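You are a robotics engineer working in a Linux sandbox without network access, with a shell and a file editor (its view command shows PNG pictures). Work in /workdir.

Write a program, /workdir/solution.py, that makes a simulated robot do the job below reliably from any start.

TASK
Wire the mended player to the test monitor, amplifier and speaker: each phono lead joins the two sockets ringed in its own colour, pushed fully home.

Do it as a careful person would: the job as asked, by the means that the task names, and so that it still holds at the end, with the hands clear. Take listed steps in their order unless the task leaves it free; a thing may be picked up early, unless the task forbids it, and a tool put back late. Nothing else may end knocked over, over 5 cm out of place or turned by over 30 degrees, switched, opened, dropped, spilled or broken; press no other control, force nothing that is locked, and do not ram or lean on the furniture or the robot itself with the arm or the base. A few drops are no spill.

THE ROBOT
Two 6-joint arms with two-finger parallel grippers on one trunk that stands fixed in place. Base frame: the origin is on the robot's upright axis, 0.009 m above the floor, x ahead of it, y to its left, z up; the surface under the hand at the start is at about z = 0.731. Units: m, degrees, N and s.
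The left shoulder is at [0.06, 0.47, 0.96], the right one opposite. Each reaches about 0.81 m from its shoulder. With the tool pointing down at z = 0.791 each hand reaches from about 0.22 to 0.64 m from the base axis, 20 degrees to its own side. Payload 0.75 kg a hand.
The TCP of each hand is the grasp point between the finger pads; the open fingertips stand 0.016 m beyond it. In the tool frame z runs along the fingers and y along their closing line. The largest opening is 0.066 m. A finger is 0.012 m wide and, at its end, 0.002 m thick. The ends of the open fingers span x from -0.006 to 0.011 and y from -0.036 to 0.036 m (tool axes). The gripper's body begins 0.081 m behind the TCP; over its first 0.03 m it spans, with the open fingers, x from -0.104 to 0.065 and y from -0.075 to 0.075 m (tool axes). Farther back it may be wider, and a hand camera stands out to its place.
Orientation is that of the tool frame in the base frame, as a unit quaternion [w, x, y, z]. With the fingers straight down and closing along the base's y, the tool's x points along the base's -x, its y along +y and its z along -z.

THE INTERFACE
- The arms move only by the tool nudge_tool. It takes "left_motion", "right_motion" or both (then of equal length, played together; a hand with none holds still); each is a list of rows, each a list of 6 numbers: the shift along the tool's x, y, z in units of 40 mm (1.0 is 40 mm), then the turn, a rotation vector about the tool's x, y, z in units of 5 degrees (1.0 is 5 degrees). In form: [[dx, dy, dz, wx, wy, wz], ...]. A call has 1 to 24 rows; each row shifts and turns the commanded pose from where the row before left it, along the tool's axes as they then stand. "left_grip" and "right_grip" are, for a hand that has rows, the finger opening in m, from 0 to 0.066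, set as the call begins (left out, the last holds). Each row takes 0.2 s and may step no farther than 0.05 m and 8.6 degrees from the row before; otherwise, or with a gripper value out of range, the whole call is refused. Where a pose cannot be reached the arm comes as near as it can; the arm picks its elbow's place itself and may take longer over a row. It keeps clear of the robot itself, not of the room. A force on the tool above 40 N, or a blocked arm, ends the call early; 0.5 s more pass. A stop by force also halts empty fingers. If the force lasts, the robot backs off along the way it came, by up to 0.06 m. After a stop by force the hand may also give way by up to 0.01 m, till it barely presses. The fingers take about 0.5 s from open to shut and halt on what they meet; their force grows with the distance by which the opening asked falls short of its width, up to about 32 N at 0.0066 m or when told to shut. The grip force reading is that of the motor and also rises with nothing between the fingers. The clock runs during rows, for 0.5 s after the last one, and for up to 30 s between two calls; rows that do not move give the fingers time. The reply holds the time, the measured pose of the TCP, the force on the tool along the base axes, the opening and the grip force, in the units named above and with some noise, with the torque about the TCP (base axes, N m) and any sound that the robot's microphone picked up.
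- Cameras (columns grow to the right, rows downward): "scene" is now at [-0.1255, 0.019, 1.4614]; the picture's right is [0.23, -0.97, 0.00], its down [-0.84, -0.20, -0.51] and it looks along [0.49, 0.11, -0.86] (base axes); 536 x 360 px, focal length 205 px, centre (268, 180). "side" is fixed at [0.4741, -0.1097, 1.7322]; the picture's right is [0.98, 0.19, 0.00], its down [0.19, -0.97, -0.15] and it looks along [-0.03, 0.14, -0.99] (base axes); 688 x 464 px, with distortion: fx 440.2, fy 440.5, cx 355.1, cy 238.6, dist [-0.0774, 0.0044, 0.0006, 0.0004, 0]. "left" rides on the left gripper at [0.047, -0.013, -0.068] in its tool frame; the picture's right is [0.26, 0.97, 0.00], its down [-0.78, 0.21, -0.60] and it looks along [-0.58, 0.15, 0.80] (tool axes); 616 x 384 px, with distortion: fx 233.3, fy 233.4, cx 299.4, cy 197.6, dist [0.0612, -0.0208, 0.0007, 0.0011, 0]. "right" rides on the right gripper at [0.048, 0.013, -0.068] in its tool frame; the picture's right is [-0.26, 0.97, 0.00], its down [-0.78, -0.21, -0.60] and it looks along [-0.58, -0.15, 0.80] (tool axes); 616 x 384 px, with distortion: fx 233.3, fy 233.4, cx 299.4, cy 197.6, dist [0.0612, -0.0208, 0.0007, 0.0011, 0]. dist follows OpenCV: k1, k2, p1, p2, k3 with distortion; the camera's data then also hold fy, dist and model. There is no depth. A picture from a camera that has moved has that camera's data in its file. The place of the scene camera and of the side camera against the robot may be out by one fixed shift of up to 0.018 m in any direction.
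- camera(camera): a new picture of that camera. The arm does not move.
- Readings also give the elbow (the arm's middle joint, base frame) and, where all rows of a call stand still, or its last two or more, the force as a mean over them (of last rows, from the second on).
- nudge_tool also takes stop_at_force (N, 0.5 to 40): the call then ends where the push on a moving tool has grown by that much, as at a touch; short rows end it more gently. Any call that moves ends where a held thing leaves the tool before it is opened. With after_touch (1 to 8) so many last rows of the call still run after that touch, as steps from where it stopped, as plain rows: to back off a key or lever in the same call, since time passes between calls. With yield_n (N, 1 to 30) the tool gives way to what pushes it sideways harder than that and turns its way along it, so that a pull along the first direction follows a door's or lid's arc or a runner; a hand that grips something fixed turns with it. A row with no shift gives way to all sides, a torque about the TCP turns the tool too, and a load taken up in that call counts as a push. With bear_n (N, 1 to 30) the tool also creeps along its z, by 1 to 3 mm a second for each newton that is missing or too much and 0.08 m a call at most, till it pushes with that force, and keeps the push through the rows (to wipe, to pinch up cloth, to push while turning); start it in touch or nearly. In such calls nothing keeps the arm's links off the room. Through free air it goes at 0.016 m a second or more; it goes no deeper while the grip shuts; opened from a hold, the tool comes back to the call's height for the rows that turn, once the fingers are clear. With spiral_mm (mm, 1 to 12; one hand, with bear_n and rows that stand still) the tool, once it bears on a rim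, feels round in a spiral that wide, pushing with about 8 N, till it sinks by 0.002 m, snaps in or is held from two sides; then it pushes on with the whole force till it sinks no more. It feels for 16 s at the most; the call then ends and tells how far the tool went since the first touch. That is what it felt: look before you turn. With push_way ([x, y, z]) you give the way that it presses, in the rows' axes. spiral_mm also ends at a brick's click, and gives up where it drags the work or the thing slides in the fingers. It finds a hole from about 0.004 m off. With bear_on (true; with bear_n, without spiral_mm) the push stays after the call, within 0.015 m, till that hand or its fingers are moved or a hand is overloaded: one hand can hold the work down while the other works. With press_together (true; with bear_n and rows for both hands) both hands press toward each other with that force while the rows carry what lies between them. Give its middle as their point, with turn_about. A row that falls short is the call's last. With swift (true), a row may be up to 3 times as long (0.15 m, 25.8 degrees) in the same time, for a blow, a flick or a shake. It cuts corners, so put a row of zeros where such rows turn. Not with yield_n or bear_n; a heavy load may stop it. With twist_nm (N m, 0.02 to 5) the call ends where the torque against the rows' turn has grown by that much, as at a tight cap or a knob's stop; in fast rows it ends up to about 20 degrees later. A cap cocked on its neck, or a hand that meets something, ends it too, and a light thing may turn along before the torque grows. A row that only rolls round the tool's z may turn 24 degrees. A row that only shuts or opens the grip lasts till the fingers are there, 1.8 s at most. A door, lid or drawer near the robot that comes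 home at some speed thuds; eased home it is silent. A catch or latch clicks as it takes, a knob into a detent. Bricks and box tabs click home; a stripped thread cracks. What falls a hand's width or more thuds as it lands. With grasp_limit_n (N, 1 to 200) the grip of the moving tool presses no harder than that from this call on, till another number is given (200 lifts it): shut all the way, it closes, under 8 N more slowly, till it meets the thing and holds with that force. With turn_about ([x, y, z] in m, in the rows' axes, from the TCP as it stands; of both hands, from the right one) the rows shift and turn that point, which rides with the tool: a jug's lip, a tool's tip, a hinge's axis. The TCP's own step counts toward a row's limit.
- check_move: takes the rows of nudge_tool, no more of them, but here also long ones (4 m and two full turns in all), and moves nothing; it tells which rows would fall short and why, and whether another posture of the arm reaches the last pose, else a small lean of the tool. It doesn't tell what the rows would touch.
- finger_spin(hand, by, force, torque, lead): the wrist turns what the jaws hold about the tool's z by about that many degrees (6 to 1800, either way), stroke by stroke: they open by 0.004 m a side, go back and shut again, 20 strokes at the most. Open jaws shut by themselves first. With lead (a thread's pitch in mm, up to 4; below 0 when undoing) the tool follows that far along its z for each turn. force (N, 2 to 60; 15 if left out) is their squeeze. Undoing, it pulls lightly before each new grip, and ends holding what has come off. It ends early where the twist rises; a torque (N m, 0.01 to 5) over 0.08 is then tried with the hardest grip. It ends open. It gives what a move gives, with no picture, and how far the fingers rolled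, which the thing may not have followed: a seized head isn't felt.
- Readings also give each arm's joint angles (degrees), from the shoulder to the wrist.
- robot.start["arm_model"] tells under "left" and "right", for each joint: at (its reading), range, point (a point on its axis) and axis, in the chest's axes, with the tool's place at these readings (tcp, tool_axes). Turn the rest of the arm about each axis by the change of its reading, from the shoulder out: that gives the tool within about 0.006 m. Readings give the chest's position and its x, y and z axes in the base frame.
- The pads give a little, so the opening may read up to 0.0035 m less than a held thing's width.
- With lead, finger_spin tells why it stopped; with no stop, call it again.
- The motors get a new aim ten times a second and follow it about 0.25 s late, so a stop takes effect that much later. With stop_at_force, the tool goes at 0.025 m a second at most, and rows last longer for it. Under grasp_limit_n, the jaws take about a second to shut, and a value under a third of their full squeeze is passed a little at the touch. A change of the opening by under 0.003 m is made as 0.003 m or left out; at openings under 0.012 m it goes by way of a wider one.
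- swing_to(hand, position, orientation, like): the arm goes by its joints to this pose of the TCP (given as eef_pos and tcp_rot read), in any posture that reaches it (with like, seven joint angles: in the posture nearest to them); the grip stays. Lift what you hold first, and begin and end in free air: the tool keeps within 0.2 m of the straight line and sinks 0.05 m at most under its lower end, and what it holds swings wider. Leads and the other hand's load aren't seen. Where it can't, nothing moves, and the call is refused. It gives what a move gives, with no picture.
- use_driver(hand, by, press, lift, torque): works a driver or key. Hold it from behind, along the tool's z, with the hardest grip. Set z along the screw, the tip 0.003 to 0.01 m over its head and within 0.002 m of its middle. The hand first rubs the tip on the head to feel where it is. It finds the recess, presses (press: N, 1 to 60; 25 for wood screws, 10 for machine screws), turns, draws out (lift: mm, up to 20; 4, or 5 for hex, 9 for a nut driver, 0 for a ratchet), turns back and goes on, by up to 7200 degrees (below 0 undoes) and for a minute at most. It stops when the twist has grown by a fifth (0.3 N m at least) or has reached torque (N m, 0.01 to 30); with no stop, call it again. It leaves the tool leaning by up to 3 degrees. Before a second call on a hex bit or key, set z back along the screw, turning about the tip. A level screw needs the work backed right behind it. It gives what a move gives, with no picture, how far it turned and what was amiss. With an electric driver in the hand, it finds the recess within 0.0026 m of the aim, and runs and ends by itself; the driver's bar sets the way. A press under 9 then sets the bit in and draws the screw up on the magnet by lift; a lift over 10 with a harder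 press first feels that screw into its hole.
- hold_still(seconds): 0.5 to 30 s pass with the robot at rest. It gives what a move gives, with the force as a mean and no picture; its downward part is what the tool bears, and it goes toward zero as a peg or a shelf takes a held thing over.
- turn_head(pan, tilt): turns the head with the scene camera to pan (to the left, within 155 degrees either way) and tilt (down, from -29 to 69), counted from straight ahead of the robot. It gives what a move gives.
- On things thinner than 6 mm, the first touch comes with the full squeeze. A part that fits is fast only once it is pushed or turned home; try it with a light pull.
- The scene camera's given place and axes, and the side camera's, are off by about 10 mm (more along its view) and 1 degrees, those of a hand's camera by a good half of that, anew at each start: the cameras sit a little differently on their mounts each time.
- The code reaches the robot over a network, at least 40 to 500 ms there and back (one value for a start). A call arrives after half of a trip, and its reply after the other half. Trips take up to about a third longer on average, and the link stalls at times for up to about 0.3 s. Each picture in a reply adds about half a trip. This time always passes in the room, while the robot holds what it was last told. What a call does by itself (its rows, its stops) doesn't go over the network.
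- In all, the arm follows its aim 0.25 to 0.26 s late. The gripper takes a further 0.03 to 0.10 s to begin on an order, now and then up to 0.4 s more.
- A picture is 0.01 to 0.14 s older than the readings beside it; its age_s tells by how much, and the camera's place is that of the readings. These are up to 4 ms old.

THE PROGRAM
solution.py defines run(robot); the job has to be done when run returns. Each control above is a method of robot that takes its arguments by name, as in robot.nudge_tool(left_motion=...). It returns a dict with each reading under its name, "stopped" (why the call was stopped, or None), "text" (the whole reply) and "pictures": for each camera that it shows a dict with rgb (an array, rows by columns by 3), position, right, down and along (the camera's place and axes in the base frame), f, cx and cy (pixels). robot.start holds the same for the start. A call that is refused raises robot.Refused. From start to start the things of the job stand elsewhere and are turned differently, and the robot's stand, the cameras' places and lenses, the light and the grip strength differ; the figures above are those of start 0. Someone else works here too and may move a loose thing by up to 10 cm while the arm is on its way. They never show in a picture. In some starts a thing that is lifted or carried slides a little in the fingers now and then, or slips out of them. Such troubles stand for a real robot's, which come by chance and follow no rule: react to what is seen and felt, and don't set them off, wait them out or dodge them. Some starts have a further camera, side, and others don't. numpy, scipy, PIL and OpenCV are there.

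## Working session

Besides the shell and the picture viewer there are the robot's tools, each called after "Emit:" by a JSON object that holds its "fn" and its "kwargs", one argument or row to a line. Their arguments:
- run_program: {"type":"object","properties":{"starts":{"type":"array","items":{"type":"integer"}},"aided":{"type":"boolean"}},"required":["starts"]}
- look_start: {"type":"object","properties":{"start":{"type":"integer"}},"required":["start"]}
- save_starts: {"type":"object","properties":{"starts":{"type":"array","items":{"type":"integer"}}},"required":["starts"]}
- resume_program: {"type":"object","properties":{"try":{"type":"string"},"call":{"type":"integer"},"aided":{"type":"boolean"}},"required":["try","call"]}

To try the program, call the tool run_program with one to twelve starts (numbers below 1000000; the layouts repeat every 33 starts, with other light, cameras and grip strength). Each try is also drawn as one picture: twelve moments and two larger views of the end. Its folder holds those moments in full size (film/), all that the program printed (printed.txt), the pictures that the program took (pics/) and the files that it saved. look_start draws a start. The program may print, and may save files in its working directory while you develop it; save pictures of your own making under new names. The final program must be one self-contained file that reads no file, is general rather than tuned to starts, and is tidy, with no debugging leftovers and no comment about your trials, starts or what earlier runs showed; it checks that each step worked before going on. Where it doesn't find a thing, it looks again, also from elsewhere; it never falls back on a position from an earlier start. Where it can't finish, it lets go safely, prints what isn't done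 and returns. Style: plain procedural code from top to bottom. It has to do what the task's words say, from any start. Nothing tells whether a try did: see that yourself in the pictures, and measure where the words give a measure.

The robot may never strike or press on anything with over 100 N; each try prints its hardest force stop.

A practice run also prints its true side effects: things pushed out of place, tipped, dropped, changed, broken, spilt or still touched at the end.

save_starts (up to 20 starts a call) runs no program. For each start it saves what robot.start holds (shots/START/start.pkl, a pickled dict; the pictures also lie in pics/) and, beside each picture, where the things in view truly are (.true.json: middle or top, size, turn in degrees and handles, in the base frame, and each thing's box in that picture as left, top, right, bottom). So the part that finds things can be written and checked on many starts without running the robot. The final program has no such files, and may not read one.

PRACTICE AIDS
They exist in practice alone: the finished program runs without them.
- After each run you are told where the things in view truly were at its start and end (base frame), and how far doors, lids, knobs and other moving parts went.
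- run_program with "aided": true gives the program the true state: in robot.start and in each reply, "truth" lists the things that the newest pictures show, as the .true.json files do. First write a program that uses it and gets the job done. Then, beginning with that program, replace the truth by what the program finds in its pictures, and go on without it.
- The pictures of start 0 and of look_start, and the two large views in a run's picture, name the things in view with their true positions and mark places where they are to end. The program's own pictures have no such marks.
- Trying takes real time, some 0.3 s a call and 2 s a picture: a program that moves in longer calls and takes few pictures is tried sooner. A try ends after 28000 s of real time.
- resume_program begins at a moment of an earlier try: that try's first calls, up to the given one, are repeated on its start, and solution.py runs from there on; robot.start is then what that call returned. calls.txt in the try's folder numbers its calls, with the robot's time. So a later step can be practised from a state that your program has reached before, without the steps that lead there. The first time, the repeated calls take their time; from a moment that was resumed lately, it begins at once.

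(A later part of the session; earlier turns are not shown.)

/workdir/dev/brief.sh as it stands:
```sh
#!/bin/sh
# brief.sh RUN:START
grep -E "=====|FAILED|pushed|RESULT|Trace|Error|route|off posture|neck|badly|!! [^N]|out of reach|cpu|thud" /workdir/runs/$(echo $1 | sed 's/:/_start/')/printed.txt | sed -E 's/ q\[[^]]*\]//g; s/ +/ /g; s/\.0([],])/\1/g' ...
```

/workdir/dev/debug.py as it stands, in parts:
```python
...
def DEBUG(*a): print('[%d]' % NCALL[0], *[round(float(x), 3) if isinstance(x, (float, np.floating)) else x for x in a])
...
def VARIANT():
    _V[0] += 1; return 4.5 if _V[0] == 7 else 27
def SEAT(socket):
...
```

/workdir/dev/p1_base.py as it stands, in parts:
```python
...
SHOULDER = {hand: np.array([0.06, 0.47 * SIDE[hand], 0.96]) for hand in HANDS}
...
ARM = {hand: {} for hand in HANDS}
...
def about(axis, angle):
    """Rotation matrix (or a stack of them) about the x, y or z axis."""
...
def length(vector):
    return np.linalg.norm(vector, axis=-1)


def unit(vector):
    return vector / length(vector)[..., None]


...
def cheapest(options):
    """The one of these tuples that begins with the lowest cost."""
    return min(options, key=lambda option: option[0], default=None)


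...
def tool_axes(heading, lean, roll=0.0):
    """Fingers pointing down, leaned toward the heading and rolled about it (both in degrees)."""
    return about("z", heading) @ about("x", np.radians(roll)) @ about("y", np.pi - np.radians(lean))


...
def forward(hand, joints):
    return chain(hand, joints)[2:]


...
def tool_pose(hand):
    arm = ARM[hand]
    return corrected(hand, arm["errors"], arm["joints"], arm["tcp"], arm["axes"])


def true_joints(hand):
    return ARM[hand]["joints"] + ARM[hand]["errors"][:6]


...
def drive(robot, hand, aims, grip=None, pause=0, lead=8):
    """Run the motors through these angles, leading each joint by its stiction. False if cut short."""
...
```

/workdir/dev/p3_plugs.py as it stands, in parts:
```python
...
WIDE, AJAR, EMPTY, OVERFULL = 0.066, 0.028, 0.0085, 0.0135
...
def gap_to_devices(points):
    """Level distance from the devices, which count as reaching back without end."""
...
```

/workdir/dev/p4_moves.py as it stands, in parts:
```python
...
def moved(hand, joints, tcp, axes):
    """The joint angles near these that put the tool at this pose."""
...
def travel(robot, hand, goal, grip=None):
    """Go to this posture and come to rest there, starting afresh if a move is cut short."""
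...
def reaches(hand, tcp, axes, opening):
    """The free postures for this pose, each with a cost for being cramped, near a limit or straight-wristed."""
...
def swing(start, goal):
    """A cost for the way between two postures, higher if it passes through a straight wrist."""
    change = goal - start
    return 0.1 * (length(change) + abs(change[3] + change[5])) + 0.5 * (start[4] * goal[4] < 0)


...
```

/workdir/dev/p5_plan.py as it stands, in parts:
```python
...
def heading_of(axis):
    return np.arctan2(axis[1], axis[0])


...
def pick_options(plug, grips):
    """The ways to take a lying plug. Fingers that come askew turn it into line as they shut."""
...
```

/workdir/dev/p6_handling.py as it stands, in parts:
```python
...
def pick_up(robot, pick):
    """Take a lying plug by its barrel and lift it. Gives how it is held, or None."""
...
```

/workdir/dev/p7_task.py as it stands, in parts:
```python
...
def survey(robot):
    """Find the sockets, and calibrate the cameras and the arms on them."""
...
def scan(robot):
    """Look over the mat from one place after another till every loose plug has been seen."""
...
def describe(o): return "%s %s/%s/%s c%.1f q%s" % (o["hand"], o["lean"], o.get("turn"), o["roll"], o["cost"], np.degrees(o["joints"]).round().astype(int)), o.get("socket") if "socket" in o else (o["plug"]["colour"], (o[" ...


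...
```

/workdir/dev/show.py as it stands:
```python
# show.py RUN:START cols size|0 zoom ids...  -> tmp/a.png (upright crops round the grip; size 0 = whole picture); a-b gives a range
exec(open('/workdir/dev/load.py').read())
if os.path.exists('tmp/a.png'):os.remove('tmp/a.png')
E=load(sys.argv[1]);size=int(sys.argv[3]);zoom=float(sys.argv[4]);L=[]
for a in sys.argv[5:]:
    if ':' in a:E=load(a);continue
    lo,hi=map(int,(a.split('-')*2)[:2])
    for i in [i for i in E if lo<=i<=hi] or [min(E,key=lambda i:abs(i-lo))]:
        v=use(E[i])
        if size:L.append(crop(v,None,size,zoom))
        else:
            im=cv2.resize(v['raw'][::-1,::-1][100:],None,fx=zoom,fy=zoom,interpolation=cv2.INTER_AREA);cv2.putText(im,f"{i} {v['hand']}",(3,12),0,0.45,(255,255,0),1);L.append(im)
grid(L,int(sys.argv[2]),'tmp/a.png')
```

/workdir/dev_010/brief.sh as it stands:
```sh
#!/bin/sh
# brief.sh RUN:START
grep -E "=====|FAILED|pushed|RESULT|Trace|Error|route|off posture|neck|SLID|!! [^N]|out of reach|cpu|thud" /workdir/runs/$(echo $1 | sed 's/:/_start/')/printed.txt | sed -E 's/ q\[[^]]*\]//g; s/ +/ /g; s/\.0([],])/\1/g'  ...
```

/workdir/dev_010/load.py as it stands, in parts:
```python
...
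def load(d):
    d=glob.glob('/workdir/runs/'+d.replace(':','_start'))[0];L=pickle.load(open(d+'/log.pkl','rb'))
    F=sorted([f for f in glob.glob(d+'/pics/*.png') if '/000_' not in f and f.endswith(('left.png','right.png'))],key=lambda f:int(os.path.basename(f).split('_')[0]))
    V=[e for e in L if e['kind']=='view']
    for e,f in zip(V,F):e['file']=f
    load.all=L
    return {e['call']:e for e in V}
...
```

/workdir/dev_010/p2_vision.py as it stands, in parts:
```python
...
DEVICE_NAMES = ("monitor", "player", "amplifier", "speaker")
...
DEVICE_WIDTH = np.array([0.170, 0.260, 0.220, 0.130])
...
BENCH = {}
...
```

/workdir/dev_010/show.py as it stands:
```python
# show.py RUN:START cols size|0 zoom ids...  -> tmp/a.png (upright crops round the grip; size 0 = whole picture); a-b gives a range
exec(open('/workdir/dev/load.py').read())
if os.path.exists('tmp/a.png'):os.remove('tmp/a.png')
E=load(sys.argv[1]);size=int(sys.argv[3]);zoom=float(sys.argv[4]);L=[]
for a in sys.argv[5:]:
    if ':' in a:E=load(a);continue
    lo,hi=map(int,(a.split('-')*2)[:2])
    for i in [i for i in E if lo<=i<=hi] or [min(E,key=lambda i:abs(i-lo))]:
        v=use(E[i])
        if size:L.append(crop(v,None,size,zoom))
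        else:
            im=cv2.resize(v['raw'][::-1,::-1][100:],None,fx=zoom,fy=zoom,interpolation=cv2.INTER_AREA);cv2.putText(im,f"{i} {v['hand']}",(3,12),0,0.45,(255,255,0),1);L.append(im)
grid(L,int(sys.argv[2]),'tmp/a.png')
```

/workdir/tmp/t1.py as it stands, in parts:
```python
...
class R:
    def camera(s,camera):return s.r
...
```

```bash
cd /workdir && sh dev/brief.sh 011:4 200 | head -90
```

```text
[46] ===== left -20/-20/0 c0.5 (white, [458, 108], -123) -> left -20/0/0 c0.0 (white, [413, 198], -90)
[73] ===== left -20/0/-10 c1.1 (red, [455, -4], 102) -> left -20/0/0 c0.0 (red, [350, -1], 90)
[100] ===== right 35/0/0 c0.0 (red, [412, -13], 85) -> right 35/None/0 c1.0 5
[144] pushed 22 1.934 13.64 [-15.6 1.9 -2.9] home
[159] ===== left 15/180/0 c0.0 (white, [421, 131], -123) -> left 15/180/0 c0.0 (white, [391, 38], 90)
[172] !! stopped in row 8 (left hand): the arm was blocked; the commanded pose is now the measured one [stopped in row 8 (left hand): the arm was blocked; the commanded pose is now the measured one]
[174] !! stopped in row 6 (left hand): the arm was blocked (hand on something outside); the commanded pose is now the measured one [stopped in row 6 (left hand): the arm was blocked (hand on something
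[176] !! stopped in row 7 (left hand): the arm was blocked (hand on something outside); the commanded pose is now the measured one [stopped in row 7 (left hand): the arm was blocked (hand on something
[189] ===== left 0/180/0 c0.0 (white, [432, 164], 158) -> left 0/180/0 c0.0 (white, [394, 258], 90)
[213] ===== left 0/180/0 c0.0 (white, [400, 110], -147) -> left 0/180/0 c0.0 (white, [292, 99], 90)
[224] !! stopped in row 16 (left hand): the arm was blocked; the commanded pose is now the measured one [stopped in row 16 (left hand): the arm was blocked; the commanded pose is now the measured one]
[225] !! stopped in row 7 (left hand): the arm was blocked; the commanded pose is now the measured one [stopped in row 7 (left hand): the arm was blocked; the commanded pose is now the measured one]
[226] !! stopped in row 7 (left hand): the arm was blocked; the commanded pose is now the measured one [stopped in row 7 (left hand): the arm was blocked; the commanded pose is now the measured one]
[227] !! stopped in row 17 (left hand): the arm was blocked; the commanded pose is now the measured one [stopped in row 17 (left hand): the arm was blocked; the commanded pose is now the measured one]
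[228] !! stopped in row 14 (left hand): the arm was blocked; the commanded pose is now the measured one [stopped in row 14 (left hand): the arm was blocked; the commanded pose is now the measured one]
[229] !! stopped in row 14 (left hand): the arm was blocked; the commanded pose is now the measured one [stopped in row 14 (left hand): the arm was blocked; the commanded pose is now the measured one]
[230] !! stopped in row 14 (left hand): the arm was blocked; the commanded pose is now the measured one [stopped in row 14 (left hand): the arm was blocked; the commanded pose is now the measured one]
[231] !! stopped in row 14 (left hand): the arm was blocked; the commanded pose is now the measured one [stopped in row 14 (left hand): the arm was blocked; the commanded pose is now the measured one]
[232] !! stopped in row 14 (left hand): the arm was blocked; the commanded pose is now the measured one [stopped in row 14 (left hand): the arm was blocked; the commanded pose is now the measured one]
[244] ===== left 35/-30/0 c0.8 (white, [394, 224], 127) -> left 35/None/0 c1.5 2
[264] !! stopped in row 4 (left hand): the held thing left the tool; the commanded pose is now the measured one [stopped in row 4 (left hand): the held thing left the tool; the commanded pose is now t
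[264] FAILED push
[283] ===== left 30/160/0 c0.3 (white, [478, 102], -156) -> left 30/180/0 c0.0 (white, [390, 18], 90)
[300] !! stopped in row 1 (left hand): the force on the tool passed its limit at 64 N (the readings are from after the stop); the commanded pose is now the measured one [stopped in row 1 (left hand): 
[327] ===== left 27/15/0 c0.3 (white, [367, 79], -166) -> left 27/None/0 c1.9 2
[377] pushed 24 2.232 9.241 [-13.4 7.8 -0.3] home
[400] ===== right 43/0/0 c0.0 (blue, [273, -160], 112) -> right 43/None/0 c0.8 7
[451] pushed 24 10.617 19.387 [-17. 3.6 -4.6] home
[473] ===== left 35/0/0 c0.0 (yellow, [348, 177], -91) -> left 35/None/0 c0.6 1
[531] pushed 27 4.791 16.554 [-16.2 -3. 0. ] home
[546] ===== left 43/0/0 c0.0 (yellow, [301, 177], -78) -> left 43/None/0 c0.7 0
[598] pushed 28 14.058 22.195 [-18.3 -2.7 -3.5] home
[612] ===== left -20/180/0 c0.0 (white, [326, 213], 137) -> left -20/180/0 c0.0 (white, [293, 96], 90)
[625] !! stopped in row 7 (left hand): the held thing left the tool; the commanded pose is now the measured one [heard: thud, stopped in row 7 (left hand): the held thing left the tool; the commanded 
[638] ===== left 0/180/0 c0.0 (white, [324, 225], 131) -> left 0/180/0 c0.0 (white, [293, 96], 90)
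[652] !! stopped in row 10 (left hand): the held thing left the tool; the commanded pose is now the measured one [stopped in row 10 (left hand): the held thing left the tool; the commanded pose is now
[668] ===== left 0/180/0 c0.0 (white, [303, 225], 119) -> left 0/180/0 c0.0 (white, [293, 96], 90)
[683] !! stopped in row 7 (left hand): the arm was blocked; the commanded pose is now the measured one [stopped in row 7 (left hand): the arm was blocked; the commanded pose is now the measured one]
[685] !! stopped in row 7 (left hand): the arm was blocked; the commanded pose is now the measured one [stopped in row 7 (left hand): the arm was blocked; the commanded pose is now the measured one]
[687] !! stopped in row 7 (left hand): the arm was blocked (hand on something outside); the commanded pose is now the measured one [stopped in row 7 (left hand): the arm was blocked (hand on something
[700] ===== left -20/180/0 c0.0 (white, [310, 168], 143) -> left -20/180/0 c0.0 (white, [293, 96], 90)
[713] !! stopped in row 14 (left hand): the held thing left the tool; the commanded pose is now the measured one [stopped in row 14 (left hand): the held thing left the tool; the commanded pose is now
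[726] ===== left -20/180/0 c0.0 (white, [305, 192], 131) -> left -20/180/0 c0.0 (white, [293, 96], 90)
[740] !! stopped in row 5 (left hand): the held thing left the tool; the commanded pose is now the measured one [stopped in row 5 (left hand): the held thing left the tool; the commanded pose is now t
[753] ===== left 0/180/0 c0.0 (white, [304, 215], 119) -> left 0/180/0 c0.0 (white, [293, 96], 90)
[766] !! stopped in row 8 (left hand): the arm was blocked; the commanded pose is now the measured one [stopped in row 8 (left hand): the arm was blocked; the commanded pose is now the measured one]
[768] !! stopped in row 7 (left hand): the arm was blocked (hand on something outside); the commanded pose is now the measured one [stopped in row 7 (left hand): the arm was blocked (hand on something
[770] !! stopped in row 6 (left hand): the arm was blocked; the commanded pose is now the measured one [stopped in row 6 (left hand): the arm was blocked; the commanded pose is now the measured one]
[783] ===== left -20/180/0 c0.0 (white, [310, 168], 140) -> left -20/180/0 c0.0 (white, [293, 96], 90)
[795] !! stopped in row 9 (left hand): the held thing left the tool; the commanded pose is now the measured one [stopped in row 9 (left hand): the held thing left the tool; the commanded pose is now t
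[811] ===== left -20/180/0 c0.0 (white, [308, 166], 143) -> left -20/180/0 c0.0 (white, [293, 96], 90)
[822] !! stopped in row 11 (left hand): the held thing left the tool; the commanded pose is now the measured one [stopped in row 11 (left hand): the held thing left the tool; the commanded pose is now
[835] ===== left 0/180/0 c0.0 (white, [304, 201], 122) -> left 0/180/0 c0.0 (white, [293, 96], 90)
[847] !! stopped in row 10 (left hand): the held thing left the tool; the commanded pose is now the measured one [stopped in row 10 (left hand): the held thing left the tool; the commanded pose is now
[863] ===== left -20/180/0 c0.0 (white, [310, 156], 153) -> left -20/180/0 c0.0 (white, [293, 96], 90)
[875] !! stopped in row 9 (left hand): the held thing left the tool; the commanded pose is now the measured one [stopped in row 9 (left hand): the held thing left the tool; the commanded pose is now t
[888] ===== right 35/0/0 c0.0 (red, [286, -64], 123) -> right 35/None/12 c1.0 3
[941] pushed 24 1.48 8.488 [-11.6 -3.1 -0.8] home
[951] ===== left 30/180/0 c0.0 (white, [331, 322], 75) -> left 30/180/0 c0.0 (white, [333, 56], 30)
[969] !! stopped in row 13 (left hand): the held thing left the tool; the commanded pose is now the measured one [stopped in row 13 (left hand): the held thing left the tool; the commanded pose is now
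[975] RESULT {5: home, 2: home, 7: home, 1: home, 0: home, 3: home}
[975] cpu 196.788
```

```bash
cd /workdir && python3 dev/show.py 011:4 2 0 1.0 3 7 11 20 011:7 3 7 11 20 >/dev/null; python3 - <<'E'
exec(open('/workdir/dev/load.py').read())
for d in ('011:4','011:7'):
    E=load(d); print([(i,E[i]['view']['hand'][0]) for i in sorted(E) if i<50])
E
python3 tmp/t22.py | head -40
```

```text
[(2, 'l'), (5, 'l'), (7, 'l'), (9, 'r'), (12, 'r'), (14, 'r'), (16, 'l'), (18, 'l'), (21, 'l'), (23, 'l'), (25, 'l'), (28, 'r'), (30, 'r'), (33, 'r'), (35, 'r'), (37, 'r'), (39, 'r'), (41, 'r'), (44, 'l'), (46, 'l'), (48, 'l')]
[(2, 'l'), (5, 'l'), (7, 'l'), (9, 'r'), (12, 'r'), (14, 'r'), (16, 'l'), (18, 'l'), (20, 'l'), (22, 'l'), (24, 'l'), (28, 'r'), (30, 'r'), (33, 'r'), (35, 'r'), (37, 'r'), (39, 'r'), (41, 'r'), (44, 'l'), (46, 'l')]
4 white monitor depth 79 halfw 85.0 [(-69, -157), (-33, -181), (79, -3), (50, 18)]
4 white player depth 17 halfw 130.0 [(-69, 72), (-33, 48), (79, 226), (50, 248)]
6 white player depth 21 halfw 130.0 [(-114, -73), (-74, -93), (20, 93), (-9, 112)]
7 white monitor depth 84 halfw 85.0 [(-72, -136), (-37, -161), (84, 9), (56, 33)]
7 white player depth 7 halfw 130.0 [(-70, 94), (-35, 68), (86, 240), (58, 263)]
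11 yello player depth 49 halfw 130.0 [(-73, -62), (-32, -79), (48, 114), (23, 129)]
13 red p speaker depth 13 halfw 65.0 [(-90, 211), (-18, 19), (12, 30), (-48, 229)]
14 white monitor depth 10 halfw 85.0 [(-61, -265), (-17, -273), (10, -63), (-23, -55)]
16 white monitor depth 8 halfw 85.0 [(-67, -165), (-24, -173), (8, 38), (-23, 42)]
21 red p amplifier depth 40 halfw 110.0 [(-93, 68), (15, -112), (39, -95), (-54, 89)]
29 red p speaker depth 10 halfw 65.0 [(-104, 236), (-19, 46), (9, 58), (-64, 253)]
31 red p amplifier depth 38 halfw 110.0 [(-80, 115), (11, -73), (37, -59), (-40, 133)]
011:4 2 [(-67, -157, 6), (-31, -181, 6), (81, -3, 1), (52, 18, 1)] [0.604, 0.293, 0.841] -92.0
011:4 211 [(-84, -103, 24), (-58, -207, 6), (86, -16, 1), (79, -11, 1)] [0.597, 0.3, 0.841] -97.0
011:4 304 [(-134, -149, 15), (-84, -245, 6), (49, -52, 1), (42, -40, 1)] [0.597, 0.299, 0.841] -97.0
011:4 484 [(-138, -139, 12), (-14, -264, 34), (-5, -263, 36), (42, -40, 1)] [0.597, 0.299, 0.841] -97.0
011:4 535 [(-142, -134, 10), (-14, -264, 34), (49, -47, 1), (42, -40, 1)] [0.597, 0.299, 0.841] -97.0
011:4 624 [(-141, -125, 53), (-22, -261, 34), (-13, -261, 36), (38, -39, 1)] [0.6, 0.298, 0.841] -96.0
011:4 650 [(-144, -117, 53), (-22, -261, 34), (45, -50, 1), (38, -39, 1)] [0.6, 0.298, 0.841] -96.0
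011:4 661 [(-175, -126, 6), (-22, -261, 34), (-13, -261, 36), (34, -55, 1)] [0.6, 0.298, 0.841] -96.0
011:4 693 [(-158, -174, 6), (-13, -261, 36), (39, -63, 1), (24, -56, 1)] [0.6, 0.298, 0.841] -96.0
011:4 738 [(-163, -154, 52), (-22, -261, 34), (-13, -261, 36), (33, -56, 1)] [0.6, 0.298, 0.841] -96.0
011:4 776 [(-157, -175, 6), (-13, -261, 36), (39, -63, 1), (23, -58, 1)] [0.6, 0.298, 0.841] -96.0
011:4 828 [(-171, -147, 6), (-22, -261, 34), (-13, -261, 36), (31, -58, 1)] [0.6, 0.298, 0.841] -96.0
011:4 845 [(-166, -148, 52), (-13, -261, 36), (38, -63, 1), (27, -57, 1)] [0.6, 0.298, 0.841] -96.0
011:4 881 [(-24, -260, 31), (-13, -261, 36), (35, -59, 1), (-171, -34, 6)] [0.6, 0.298, 0.841] -96.0
011:4 968 [(-27, -257, 31), (-16, -258, 36), (35, -59, 1), (-175, -31, 49)] [0.6, 0.298, 0.841] -96.0
011:7 2 [(-70, -136, 6), (-35, -161, 6), (86, 9, 1), (58, 33, 1)] [0.62, 0.211, 0.831] -94.0
011:7 152 [(-57, -123, 6), (-44, -171, 14), (95, 6, 1), (84, 13, 1)] [0.604, 0.225, 0.831] -105.0
011:7 258 [(-45, -266, 6), (-43, -271, 6), (60, -14, 1), (52, -14, 1)] [0.607, 0.211, 0.831] -96.0
011:6 2 [(-116, -73, 6), (-76, -93, 6), (18, 93, 1), (-11, 112, 2)] [0.594, -0.034, 0.772] -95.0
011:6 123 [(-169, -65, 6), (-169, -65, 6), (-9, 109, 2), (-34, 131, 2)] [0.583, -0.041, 0.772] -89.0
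011:6 210 [(-120, -8, 24), (-120, -8, 24), (-6, 143, 32), (-18, 149, 7)] [0.584, -0.041, 0.772] -89.0
011:6 214 [(-143, -35, 13), (-143, -35, 13), (-12, 127, 6), (-40, 150, 2)] [0.584, -0.041, 0.772] -89.0
011:6 406 [(-27, -93, 5), (-27, -93, 5), (-9, 126, 3), (-39, 123, 10)] [0.449, 0.003, 0.772] -98.0
011:6 557 [(-66, -13, 23), (-51, -24, 6), (-2, 153, 3), (-44, 166, 13)] [0.458, -0.046, 0.772] -88.0
011:6 656 [(-66, -12, 24), (-49, -23, 6), (-10, 159, 32), (-49, 163, 54)] [0.458, -0.046, 0.772] -88.0
011:6 659 [(-73, -21, 13), (-44, -14, 35), (22, 84, 117), (-27, 101, 78)] [0.498, -0.035, 0.772] -101.0
011:6 661 [(-67, -10, 27), (-44, -14, 35), (31, 113, 102), (-24, 118, 71)] [0.498, -0.035, 0.772] -101.0
011:6 663 [(-81, 11, 25), (-66, -13, 31), (45, 26, 103), (-6, 60, 52)] [0.498, -0.035, 0.772] -101.0
```

View /workdir/tmp/a.png

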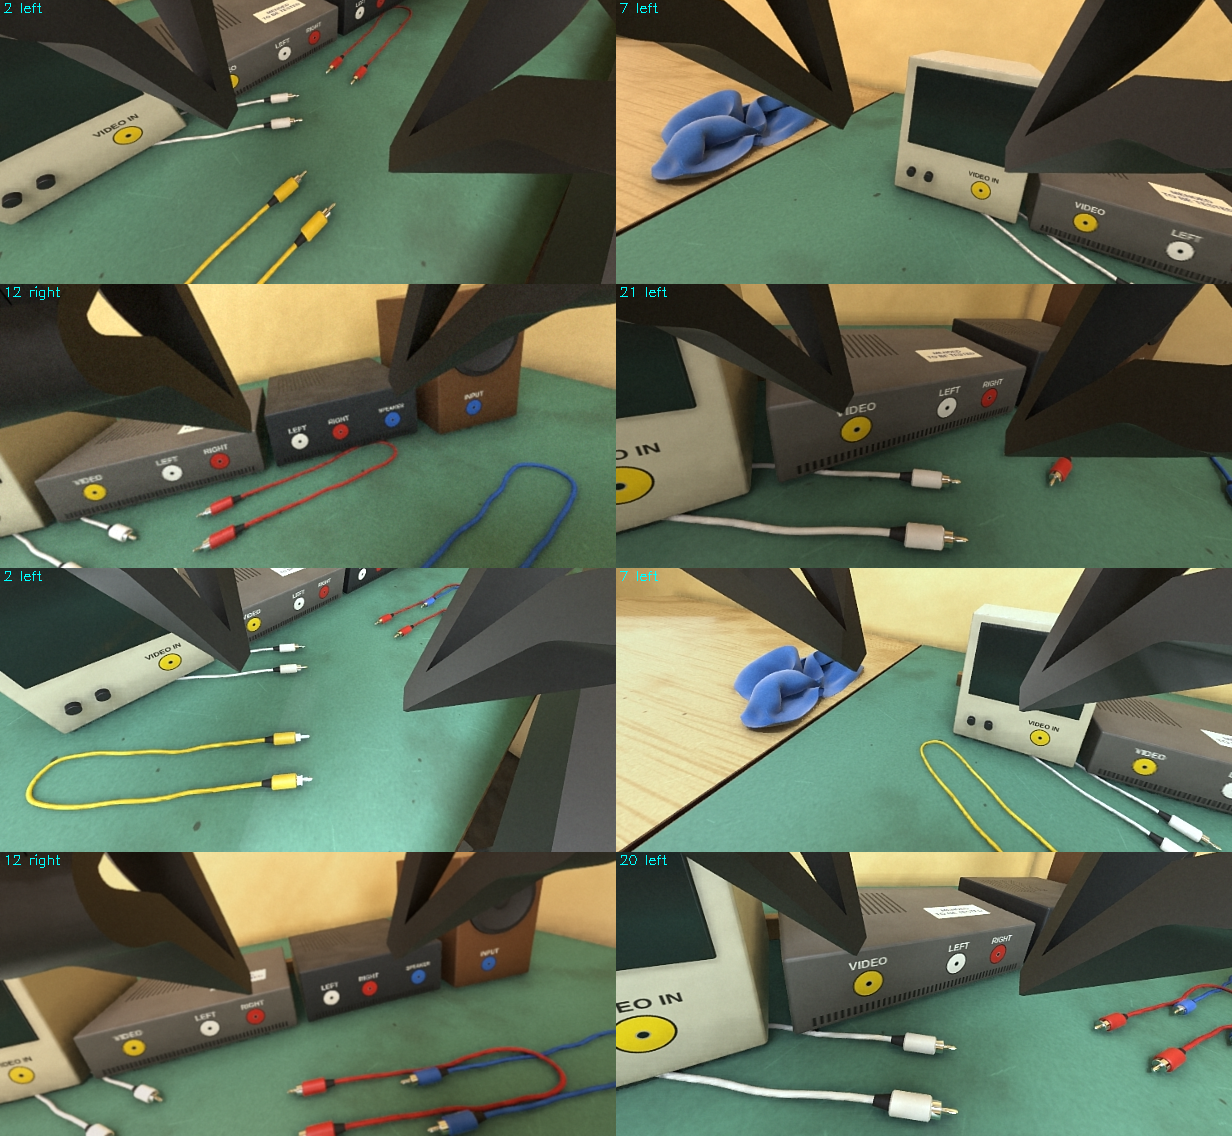

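```bash
cd /workdir && sed -i 's/_V\[0\] += 1; return 4.5 if _V\[0\] == 7 else 27/_V[0] += 1; return 27/' dev/debug.py && cp -r dev dev_011 && python3 - <<'E'
import json
d=json.load(open('/workdir/shots/11/pics/000_scene.true.json'))
for t in d['things']: print(t)
E
cat dev/mk.sh; python3 - <<'E'
import cv2,numpy as np,os
if os.path.exists('/workdir/tmp/a.png'):os.remove('/workdir/tmp/a.png')
L=[]
for s,c in ((11,'left'),(21,'right'),(31,'right'),(6,'left')):
    im=cv2.imread(f'/workdir/shots/{s}/pics/000_scene.png')
    L.append(cv2.resize(im[90:250,140:440],None,fx=2.2,fy=2.2,interpolation=cv2.INTER_CUBIC))
cv2.imwrite('/workdir/tmp/a.png',np.vstack([np.hstack(L[:2]),np.hstack(L[2:])]))
E
```

```text
{'name': 'yellow phono lead', 'centre': [0.495, 0.077, 0.735], 'corners': [[0.438, -0.024, 0.738], [0.48, -0.038, 0.738], [0.544, 0.162, 0.734], [0.517, 0.175, 0.734]], 'top_z': 0.738, 'box': [221, 215, 265, 227]}
{'name': 'yellow phono plug', 'centre': [0.431, -0.046, 0.738], 'size': [0.012, 0.012, 0.05], 'yaw': -20.0, 'tilt': 90, 'foot_top_z': [0.732, 0.745]}
{'name': 'yellow phono plug', 'centre': [0.473, -0.06, 0.738], 'size': [0.012, 0.012, 0.05], 'yaw': -20.0, 'tilt': 90, 'foot_top_z': [0.732, 0.745]}
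{'name': 'white phono lead', 'centre': [0.412, 0.253, 0.735], 'corners': [[0.39, 0.351, 0.734], [0.398, 0.138, 0.738], [0.442, 0.141, 0.738], [0.421, 0.355, 0.734]], 'top_z': 0.738, 'box': [165, 228, 222, 245]}
{'name': 'white phono plug', 'centre': [0.4, 0.114, 0.738], 'size': [0.012, 0.012, 0.05], 'yaw': -175.0, 'tilt': 90, 'foot_top_z': [0.732, 0.745]}
{'name': 'white phono plug', 'centre': [0.443, 0.117, 0.738], 'size': [0.012, 0.012, 0.05], 'yaw': 0.0, 'tilt': 90, 'foot_top_z': [0.732, 0.745]}
{'name': 'red phono lead', 'centre': [0.396, -0.292, 0.735], 'corners': [[0.35, -0.376, 0.734], [0.38, -0.387, 0.734], [0.454, -0.193, 0.738], [0.413, -0.178, 0.738]], 'top_z': 0.738, 'box': [301, 221, 356, 242]}
{'name': 'red phono plug', 'centre': [0.42, -0.156, 0.738], 'size': [0.012, 0.012, 0.05], 'yaw': -22.0, 'tilt': 90, 'foot_top_z': [0.732, 0.745]}
{'name': 'red phono plug', 'centre': [0.462, -0.17, 0.738], 'size': [0.012, 0.012, 0.05], 'yaw': 167.0, 'tilt': 90, 'foot_top_z': [0.732, 0.745]}
{'name': 'blue phono lead', 'centre': [0.436, -0.214, 0.739], 'corners': [[0.351, -0.139, 0.738], [0.463, -0.3, 0.735], [0.507, -0.267, 0.734], [0.387, -0.113, 0.738]], 'top_z': 0.747, 'box': [286, 211, 327, 243]}
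{'name': 'blue phono plug', 'centre': [0.337, -0.119, 0.738], 'size': [0.012, 0.012, 0.05], 'yaw': -143.0, 'tilt': 90, 'foot_top_z': [0.732, 0.745]}
{'name': 'blue phono plug', 'centre': [0.373, -0.094, 0.738], 'size': [0.012, 0.012, 0.05], 'yaw': -145.0, 'tilt': 90, 'foot_top_z': [0.732, 0.745], 'box': [276, 235, 286, 243]}
{'name': 'mended player', 'centre': [0.595, 0.052, 0.767], 'size': [0.26, 0.18, 0.069], 'yaw': -85.0, 'tilt': 0, 'foot_top_z': [0.732, 0.802], 'box': [213, 174, 276, 218]}
{'name': 'test monitor', 'centre': [0.572, 0.281, 0.829], 'size': [0.17, 0.188, 0.193], 'yaw': -85.0, 'tilt': 0, 'foot_top_z': [0.732, 0.925], 'box': [156, 169, 212, 223]}
{'name': 'test amplifier', 'centre': [0.615, -0.202, 0.776], 'size': [0.22, 0.18, 0.087], 'yaw': -85.0, 'tilt': 0, 'foot_top_z': [0.732, 0.819], 'box': [272, 169, 330, 211]}
#!/bin/sh
# mk.sh -> solution.py with logging
cd /workdir; cat dev/p[0-9]*.py dev/debug.py "$@" > solution.py; python3 -c "import ast;ast.parse(open('solution.py').read())"
```

View /workdir/tmp/a.png

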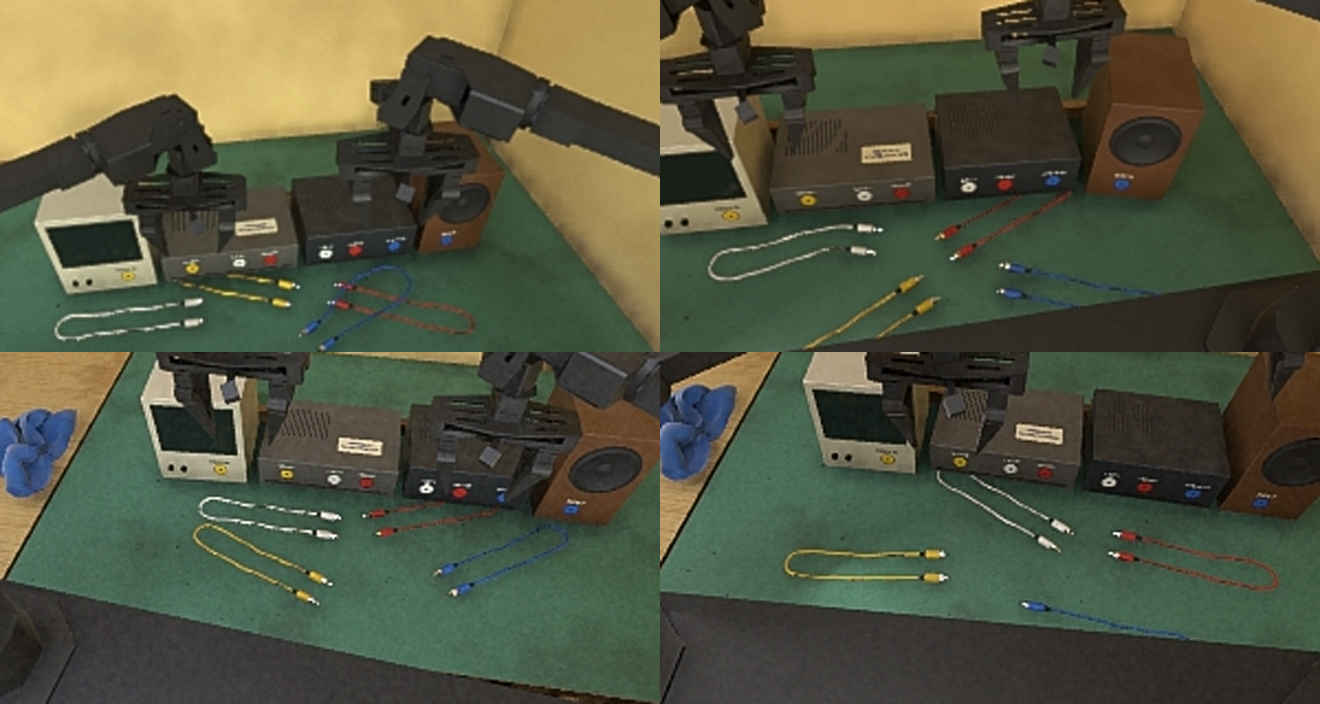

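```bash
cd /workdir && cat > dev/x_pull.py <<'E'


def _exp(robot):
    survey(robot)
    plugs = scan(robot)
    def truth():
        return {t['name'] + str(i if 'plug' in t['name'] else ''): t for i, t in enumerate(robot.camera(camera='scene')['truth'])}
    T = truth(); best = (0, None, None)
    for n, t in T.items():
        if 'lead' not in n: continue
        C = np.array(t['corners']); pts = np.vstack([np.linspace(C[k], C[(k + 1) % 4], 30) for k in range(4)])
        for k, ((x, y, yaw), w) in enumerate(zip(BENCH['devices'], DEVICE_WIDTH)):
            loc = (pts - [x, y, 0]) @ about('z', yaw); m = abs(loc[:, 1]) < w / 2
            if m.any() and loc[m, 0].max() > best[0]: best = (loc[m, 0].max(), n, k)
    _, name, k = best; colour = name.split()[0]
    x, y, yaw = BENCH['devices'][k]; R = about('z', yaw); O = np.array([x, y, BENCH['table']])
    plug = max([p for p in plugs if p['colour'] == colour], key=lambda p: gap_to_devices(p['centre']))
    c, a = (plug['centre'] - O) @ R, plug['axis'] @ R
    entry = O + R @ [0, np.clip(c[1] - a[1] * c[0] / a[0], -DEVICE_WIDTH[k] / 2 + 0.03, DEVICE_WIDTH[k] / 2 - 0.03), 0]
    hand = 'left' if entry[1] > 0 else 'right'
    grips = itertools.product([hand], (43, 30, 15, 0, -20), [0, -20, 20, -40, 40], (0, -10, 10))
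    pick = min(pick_options(plug, grips), key=lambda p: p['cost'] + (43 - p['lean']) / 100)
    DEBUG(name, DEVICE_NAMES[k], entry * 1000, *describe(pick))
    held = pick_up(robot, pick) or pick_up(robot, pick)
    D0 = [t for n, t in T.items() if DEVICE_NAMES[k] in n][0]
    def report(tag):
        T = truth(); D = [t for n, t in T.items() if DEVICE_NAMES[k] in n]; arm = ARM[hand]
        lag = forward(hand, arm['aim'])[0] - forward(hand, arm['joints'])[0]
        DEBUG(tag, 'F', arm['force'], 'lag', (lag * 1000).round(), 'op %.1f' % (arm['opening'] * 1000), 'tcp', ((tool_pose(hand)[0] - O) @ R * 1000).round(),
              D and ('dev', ((np.array(D[0]['centre']) - D0['centre']) * 1000).round(), D[0]['yaw'] - D0['yaw'], D[0]['tilt']),
              name in T and [tuple(int(v) for v in p) for p in (np.array(T[name]['corners']) - O) @ R * 1000])
    report('lifted')
    way = R @ unit(np.array([-0.22, 0, 1]))
    tcp, axes = tool_pose(hand)
    d0 = length(tcp - entry)
    def pose(d):
        p = entry + d * way - 0.03 * R[:, 0] * (k in (0, 3))
        return p, tool_axes(heading_of(p - SHOULDER[hand]), 40 + 40 * max(d - 0.2, 0))
    d = max(d0, 0.14)
    while not reaches(hand, *pose(d), AJAR): d += 0.01
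    travel(robot, hand, cheapest([(c + swing(true_joints(hand), q), q) for c, q in reaches(hand, *pose(d), AJAR)])[1])
    report('%.2f' % d)
    stops = 0
    while d < 0.56 and ARM[hand]['opening'] > 0.002 and stops < 2:
        d += 0.02
        stops += not drive(robot, hand, np.linspace(ARM[hand]['aim'], moved(hand, ARM[hand]['aim'] + ARM[hand]['errors'][:6], *pose(d)) - ARM[hand]['errors'][:6], 5)[1:], pause=2)
        report('%.2f' % d)
_run = _exp
E
sh dev/mk.sh dev/x_pull.py
```

```text
(no output)
```

Emit:
{"fn": "run_program", "kwargs": {
  "starts": [4,7,11,21,31,6],
  "aided": true
}}

```text
start 4: the program ran to its end; ended at 162 s after 103 calls; force stops 0; side effects: white phono a is still touched; picture: runs/012_start4/film.png
truly, at the start (base frame, m): yellow phono lead middle [0.341, 0.305, 0.747]; yellow phono plug middle [0.316, 0.168, 0.751], turned -2.0 degrees; yellow phono plug middle [0.36, 0.167, 0.751], turned -5.0 degrees; white phono lead middle [0.525, 0.222, 0.747]; white phono plug middle [0.429, 0.121, 0.751], turned 146.0 degrees; white phono plug middle [0.465, 0.096, 0.751], turned -35.0 degrees; red phono lead middle [0.466, -0.148, 0.747]; red phono plug middle [0.418, -0.018, 0.751], turned 11.0 degrees; red phono plug middle [0.461, -0.009, 0.751], turned 10.0 degrees; blue phono lead middle [0.346, -0.285, 0.747]; blue phono plug middle [0.277, -0.164, 0.751], turned -158.0 degrees; blue phono plug middle [0.318, -0.148, 0.751], turned -158.0 degrees; mended player middle [0.6, 0.063, 0.779], turned -92.0 degrees; test amplifier middle [0.591, -0.192, 0.788], turned -92.0 degrees; test monitor middle [0.604, 0.293, 0.841], turned -92.0 degrees; test speaker middle [0.568, -0.386, 0.846], turned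 -90.0 degrees
truly, at the end (base frame, m): yellow phono lead middle [0.341, 0.305, 0.747]; yellow phono plug middle [0.316, 0.168, 0.751], turned -2.0 degrees; yellow phono plug middle [0.36, 0.167, 0.751], turned -5.0 degrees; white phono lead middle [0.391, 0.234, 1.053]; white phono plug middle [0.362, 0.244, 1.297], turned -23.0 degrees; white phono plug middle [0.393, 0.226, 0.813], turned 92.0 degrees; red phono lead middle [0.466, -0.148, 0.747]; red phono plug middle [0.418, -0.018, 0.751], turned 11.0 degrees; red phono plug middle [0.461, -0.009, 0.751], turned 10.0 degrees; blue phono lead middle [0.346, -0.285, 0.747]; blue phono plug middle [0.277, -0.164, 0.751], turned -158.0 degrees; blue phono plug middle [0.318, -0.148, 0.751], turned -158.0 degrees; test speaker middle [0.568, -0.386, 0.846], turned -90.0 degrees; test amplifier middle [0.591, -0.192, 0.788], turned -92.0 degrees

start 7: the program ran to its end; ended at 176 s after 105 calls; force stops 0; side effects: white phono a is still touched; picture: runs/012_start7/film.png
truly, at the start (base frame, m): yellow phono lead middle [0.437, 0.257, 0.737]; yellow phono plug middle [0.329, 0.169, 0.741], turned -42.0 degrees; yellow phono plug middle [0.362, 0.14, 0.741], turned -46.0 degrees; white phono lead middle [0.542, 0.159, 0.737]; white phono plug middle [0.437, 0.067, 0.741], turned 142.0 degrees; white phono plug middle [0.471, 0.039, 0.741], turned 147.0 degrees; red phono lead middle [0.357, -0.266, 0.738]; red phono plug middle [0.36, -0.128, 0.741], turned 171.0 degrees; red phono plug middle [0.404, -0.134, 0.74], turned 170.0 degrees; blue phono lead middle [0.331, -0.379, 0.737]; blue phono plug middle [0.326, -0.239, 0.741], turned 173.0 degrees; blue phono plug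 middle [0.37, -0.245, 0.741], turned 176.0 degrees; test speaker middle [0.562, -0.469, 0.836], turned -97.0 degrees; mended player middle [0.606, -0.019, 0.769], turned -94.0 degrees; test monitor middle [0.62, 0.211, 0.831], turned -94.0 degrees; test amplifier middle [0.587, -0.273, 0.778], turned -94.0 degrees
truly, at the end (base frame, m): yellow phono lead middle [0.437, 0.257, 0.737]; yellow phono plug middle [0.329, 0.169, 0.741], turned -42.0 degrees; yellow phono plug middle [0.362, 0.14, 0.741], turned -46.0 degrees; white phono lead middle [0.41, 0.174, 1.036]; white phono plug middle [0.384, 0.186, 1.281], turned -27.0 degrees; white phono plug middle [0.41, 0.172, 0.797], turned 109.0 degrees; red phono lead middle [0.357, -0.266, 0.738]; red phono plug middle [0.36, -0.128, 0.741], turned 171.0 degrees; red phono plug middle [0.404, -0.134, 0.74], turned 170.0 degrees; blue phono lead middle [0.331, -0.379, 0.737]; blue phono plug middle [0.326, -0.239, 0.741], turned 173.0 degrees; blue phono plug middle [0.37, -0.245, 0.741], turned 176.0 degrees; test speaker middle [0.562, -0.469, 0.836], turned -97.0 degrees; test amplifier middle [0.587, -0.273, 0.778], turned -94.0 degrees

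start 11: the program ran to its end; ended at 180 s after 77 calls; force stops 0; side effects: yellow phono a is still touched; picture: runs/012_start11/film.png
truly, at the start (base frame, m): yellow phono lead middle [0.495, 0.077, 0.735]; yellow phono plug middle [0.431, -0.046, 0.738], turned -20.0 degrees; yellow phono plug middle [0.473, -0.06, 0.738], turned -20.0 degrees; white phono lead middle [0.412, 0.253, 0.735]; white phono plug middle [0.4, 0.114, 0.738], turned -175.0 degrees; white phono plug middle [0.443, 0.117, 0.738], turned 0.0 degrees; red phono lead middle [0.396, -0.292, 0.735]; red phono plug middle [0.42, -0.156, 0.738], turned -22.0 degrees; red phono plug middle [0.462, -0.17, 0.738], turned 167.0 degrees; blue phono lead middle [0.436, -0.214, 0.739]; blue phono plug middle [0.337, -0.119, 0.738], turned -143.0 degrees; blue phono plug middle [0.373, -0.094, 0.738], turned -145.0 degrees; mended player middle [0.595, 0.052, 0.767], turned -85.0 degrees; test monitor middle [0.572, 0.281, 0.829], turned -85.0 degrees; test amplifier middle [0.615, -0.202, 0.776], turned -85.0 degrees
truly, at the end (base frame, m): yellow phono lead middle [0.493, 0.079, 0.743]; yellow phono plug middle [0.433, -0.04, 0.775], turned 21.0 degrees; yellow phono plug middle [0.473, -0.06, 0.738], turned -20.0 degrees; white phono lead middle [0.412, 0.253, 0.735]; white phono plug middle [0.4, 0.114, 0.738], turned -175.0 degrees; white phono plug middle [0.443, 0.117, 0.738], turned 0.0 degrees; red phono lead middle [0.396, -0.292, 0.735]; red phono plug middle [0.42, -0.156, 0.738], turned -22.0 degrees; red phono plug middle [0.462, -0.17, 0.738], turned 167.0 degrees; blue phono lead middle [0.436, -0.214, 0.739]; blue phono plug middle [0.337,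 -0.119, 0.738], turned -143.0 degrees; blue phono plug middle [0.373, -0.094, 0.738], turned -145.0 degrees; mended player middle [0.595, 0.052, 0.767], turned -85.0 degrees; test amplifier middle [0.615, -0.202, 0.776], turned -85.0 degrees; test monitor middle [0.572, 0.281, 0.829], turned -85.0 degrees; test speaker middle [0.629, -0.392, 0.834], turned -85.0 degrees

start 21: the program ran to its end; ended at 217 s after 113 calls; force stops 0; side effects: red phono a is still touched; picture: runs/012_start21/film.png
truly, at the start (base frame, m): yellow phono lead middle [0.213, 0.086, 0.749]; yellow phono plug middle [0.254, -0.047, 0.752], turned 25.0 degrees; yellow phono plug middle [0.293, -0.028, 0.752], turned 22.0 degrees; white phono lead middle [0.386, 0.167, 0.749]; white phono plug middle [0.364, 0.039, 0.752], turned 164.0 degrees; white phono plug middle [0.406, 0.026, 0.752], turned -19.0 degrees; red phono lead middle [0.414, -0.234, 0.749]; red phono plug middle [0.337, -0.118, 0.752], turned 24.0 degrees; red phono plug middle [0.377, -0.1, 0.752], turned -152.0 degrees; blue phono lead middle [0.223, -0.31, 0.749]; blue phono plug middle [0.254, -0.174, 0.752], turned 159.0 degrees; blue phono plug middle [0.294, -0.19, 0.752], turned 159.0 degrees; test amplifier middle [0.525, -0.221, 0.79], turned -94.0 degrees; test speaker middle [0.487, -0.43, 0.847], turned -107.0 degrees; test monitor middle [0.532, 0.267, 0.842], turned -92.0 degrees; mended player middle [0.541, 0.034, 0.78], turned -94.0 degrees
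truly, at the end (base frame, m): yellow phono lead middle [0.213, 0.086, 0.749]; yellow phono plug middle [0.254, -0.047, 0.752], turned 25.0 degrees; yellow phono plug middle [0.293, -0.028, 0.752], turned 22.0 degrees; white phono lead middle [0.386, 0.167, 0.749]; white phono plug middle [0.364, 0.039, 0.752], turned 164.0 degrees; white phono plug middle [0.406, 0.026, 0.752], turned -19.0 degrees; red phono lead middle [0.319, -0.295, 1.042]; red phono plug middle [0.311, -0.282, 1.286], turned -155.0 degrees; red phono plug middle [0.312, -0.299, 0.805], turned -47.0 degrees; blue phono lead middle [0.223, -0.31, 0.749]; blue phono plug middle [0.254, -0.174, 0.752], turned 159.0 degrees; blue phono plug middle [0.294, -0.19, 0.752], turned 159.0 degrees; test monitor middle [0.532, 0.267, 0.842], turned -92.0 degrees; blue cloth middle [0.516, 0.656, 0.767], its own corners [[0.642, 0.599, 0.747], [0.602, 0.677, 0.747], [0.456, 0.723, 0.747], [0.38, 0.584, 0.768]], 28% lying open

start 31: the program ran to its end; ended at 143 s after 69 calls; force stops 0; side effects: red phono a is still touched; picture: runs/012_start31/film.png
truly, at the start (base frame, m): yellow phono lead middle [0.368, 0.216, 0.736]; yellow phono plug middle [0.305, 0.092, 0.74], turned -19.0 degrees; yellow phono plug middle [0.347, 0.079, 0.74], turned -22.0 degrees; white phono lead middle [0.46, 0.222, 0.736]; white phono plug middle [0.441, 0.084, 0.74], turned -178.0 degrees; white phono plug middle [0.485, 0.085, 0.74], turned -3.0 degrees; red phono lead middle [0.552, -0.13, 0.736]; red phono plug middle [0.469, -0.018, 0.74], turned 27.0 degrees; red phono plug middle [0.508, 0.002, 0.74], turned 27.0 degrees; blue phono lead middle [0.48, -0.25, 0.736]; blue phono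 plug middle [0.378, -0.156, 0.74], turned -141.0 degrees; blue phono plug middle [0.412, -0.129, 0.74], turned -141.0 degrees; test amplifier middle [0.658, -0.143, 0.777], turned -86.0 degrees; test speaker middle [0.66, -0.338, 0.835], turned -87.0 degrees; test monitor middle [0.607, 0.352, 0.83], turned -82.0 degrees; mended player middle [0.639, 0.111, 0.768], turned -86.0 degrees
truly, at the end (base frame, m): yellow phono lead middle [0.368, 0.216, 0.736]; yellow phono plug middle [0.305, 0.092, 0.74], turned -19.0 degrees; yellow phono plug middle [0.347, 0.079, 0.74], turned -22.0 degrees; white phono lead middle [0.46, 0.222, 0.736]; white phono plug middle [0.441, 0.084, 0.74], turned -178.0 degrees; white phono plug middle [0.485, 0.085, 0.74], turned -3.0 degrees; red phono lead middle [0.549, -0.13, 0.745]; red phono plug middle [0.475, -0.022, 0.778], turned 166.0 degrees; red phono plug middle [0.508, 0.002, 0.74], turned 28.0 degrees; blue phono lead middle [0.48, -0.25, 0.736]; blue phono plug middle [0.378, -0.156, 0.74], turned -141.0 degrees; blue phono plug middle [0.412, -0.129, 0.74], turned -141.0 degrees; test amplifier middle [0.658, -0.143, 0.777], turned -86.0 degrees; mended player middle [0.639, 0.111, 0.768], turned -86.0 degrees; test speaker middle [0.66, -0.338, 0.835], turned -87.0 degrees; test monitor middle [0.607, 0.352, 0.83], turned -82.0 degrees

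start 6: the program ran to its end; ended at 177 s after 95 calls; force stops 0; side effects: white phono a is still touched; picture: runs/012_start6/film.png
truly, at the start (base frame, m): yellow phono lead middle [0.3, 0.209, 0.74]; yellow phono plug middle [0.288, 0.07, 0.744], turned 3.0 degrees; yellow phono plug middle [0.332, 0.073, 0.744], turned 0.0 degrees; white phono lead middle [0.464, -0.006, 0.74]; white phono plug middle [0.371, -0.11, 0.744], turned 150.0 degrees; white phono plug middle [0.409, -0.133, 0.744], turned 148.0 degrees; red phono lead middle [0.357, -0.373, 0.74]; red phono plug middle [0.359, -0.233, 0.744], turned -12.0 degrees; red phono plug middle [0.402, -0.241, 0.744], turned 174.0 degrees; blue phono lead middle [0.214, -0.222, 0.74]; blue phono plug middle [0.21, -0.083, 0.744], turned 173.0 degrees; blue phono plug middle [0.254, -0.088, 0.744], turned 173.0 degrees; test speaker middle [0.556, -0.478, 0.839], turned -95.0 degrees; test amplifier middle [0.573, -0.288, 0.781], turned -95.0 degrees; test monitor middle [0.591, 0.21, 0.834], turned -91.0 degrees; mended player middle [0.594, -0.034, 0.772], turned -95.0 degrees
truly, at the end (base frame, m): yellow phono lead middle [0.3, 0.209, 0.74]; yellow phono plug middle [0.288, 0.07, 0.744], turned 3.0 degrees; yellow phono plug middle [0.332, 0.073, 0.744], turned 0.0 degrees; white phono lead middle [0.407, 0.073, 1.031]; white phono plug middle [0.402, 0.073, 1.276], turned -36.0 degrees; white phono plug middle [0.411, 0.069, 0.783], turned -136.0 degrees; red phono lead middle [0.357, -0.373, 0.74]; red phono plug middle [0.359, -0.233, 0.744], turned -12.0 degrees; red phono plug middle [0.402, -0.241, 0.744], turned 174.0 degrees; blue phono lead middle [0.214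, -0.222, 0.74]; blue phono plug middle [0.21, -0.083, 0.744], turned 173.0 degrees; blue phono plug middle [0.254, -0.088, 0.744], turned 173.0 degrees; test speaker middle [0.556, -0.478, 0.839], turned -95.0 degrees; test amplifier middle [0.573, -0.288, 0.781], turned -95.0 degrees
```

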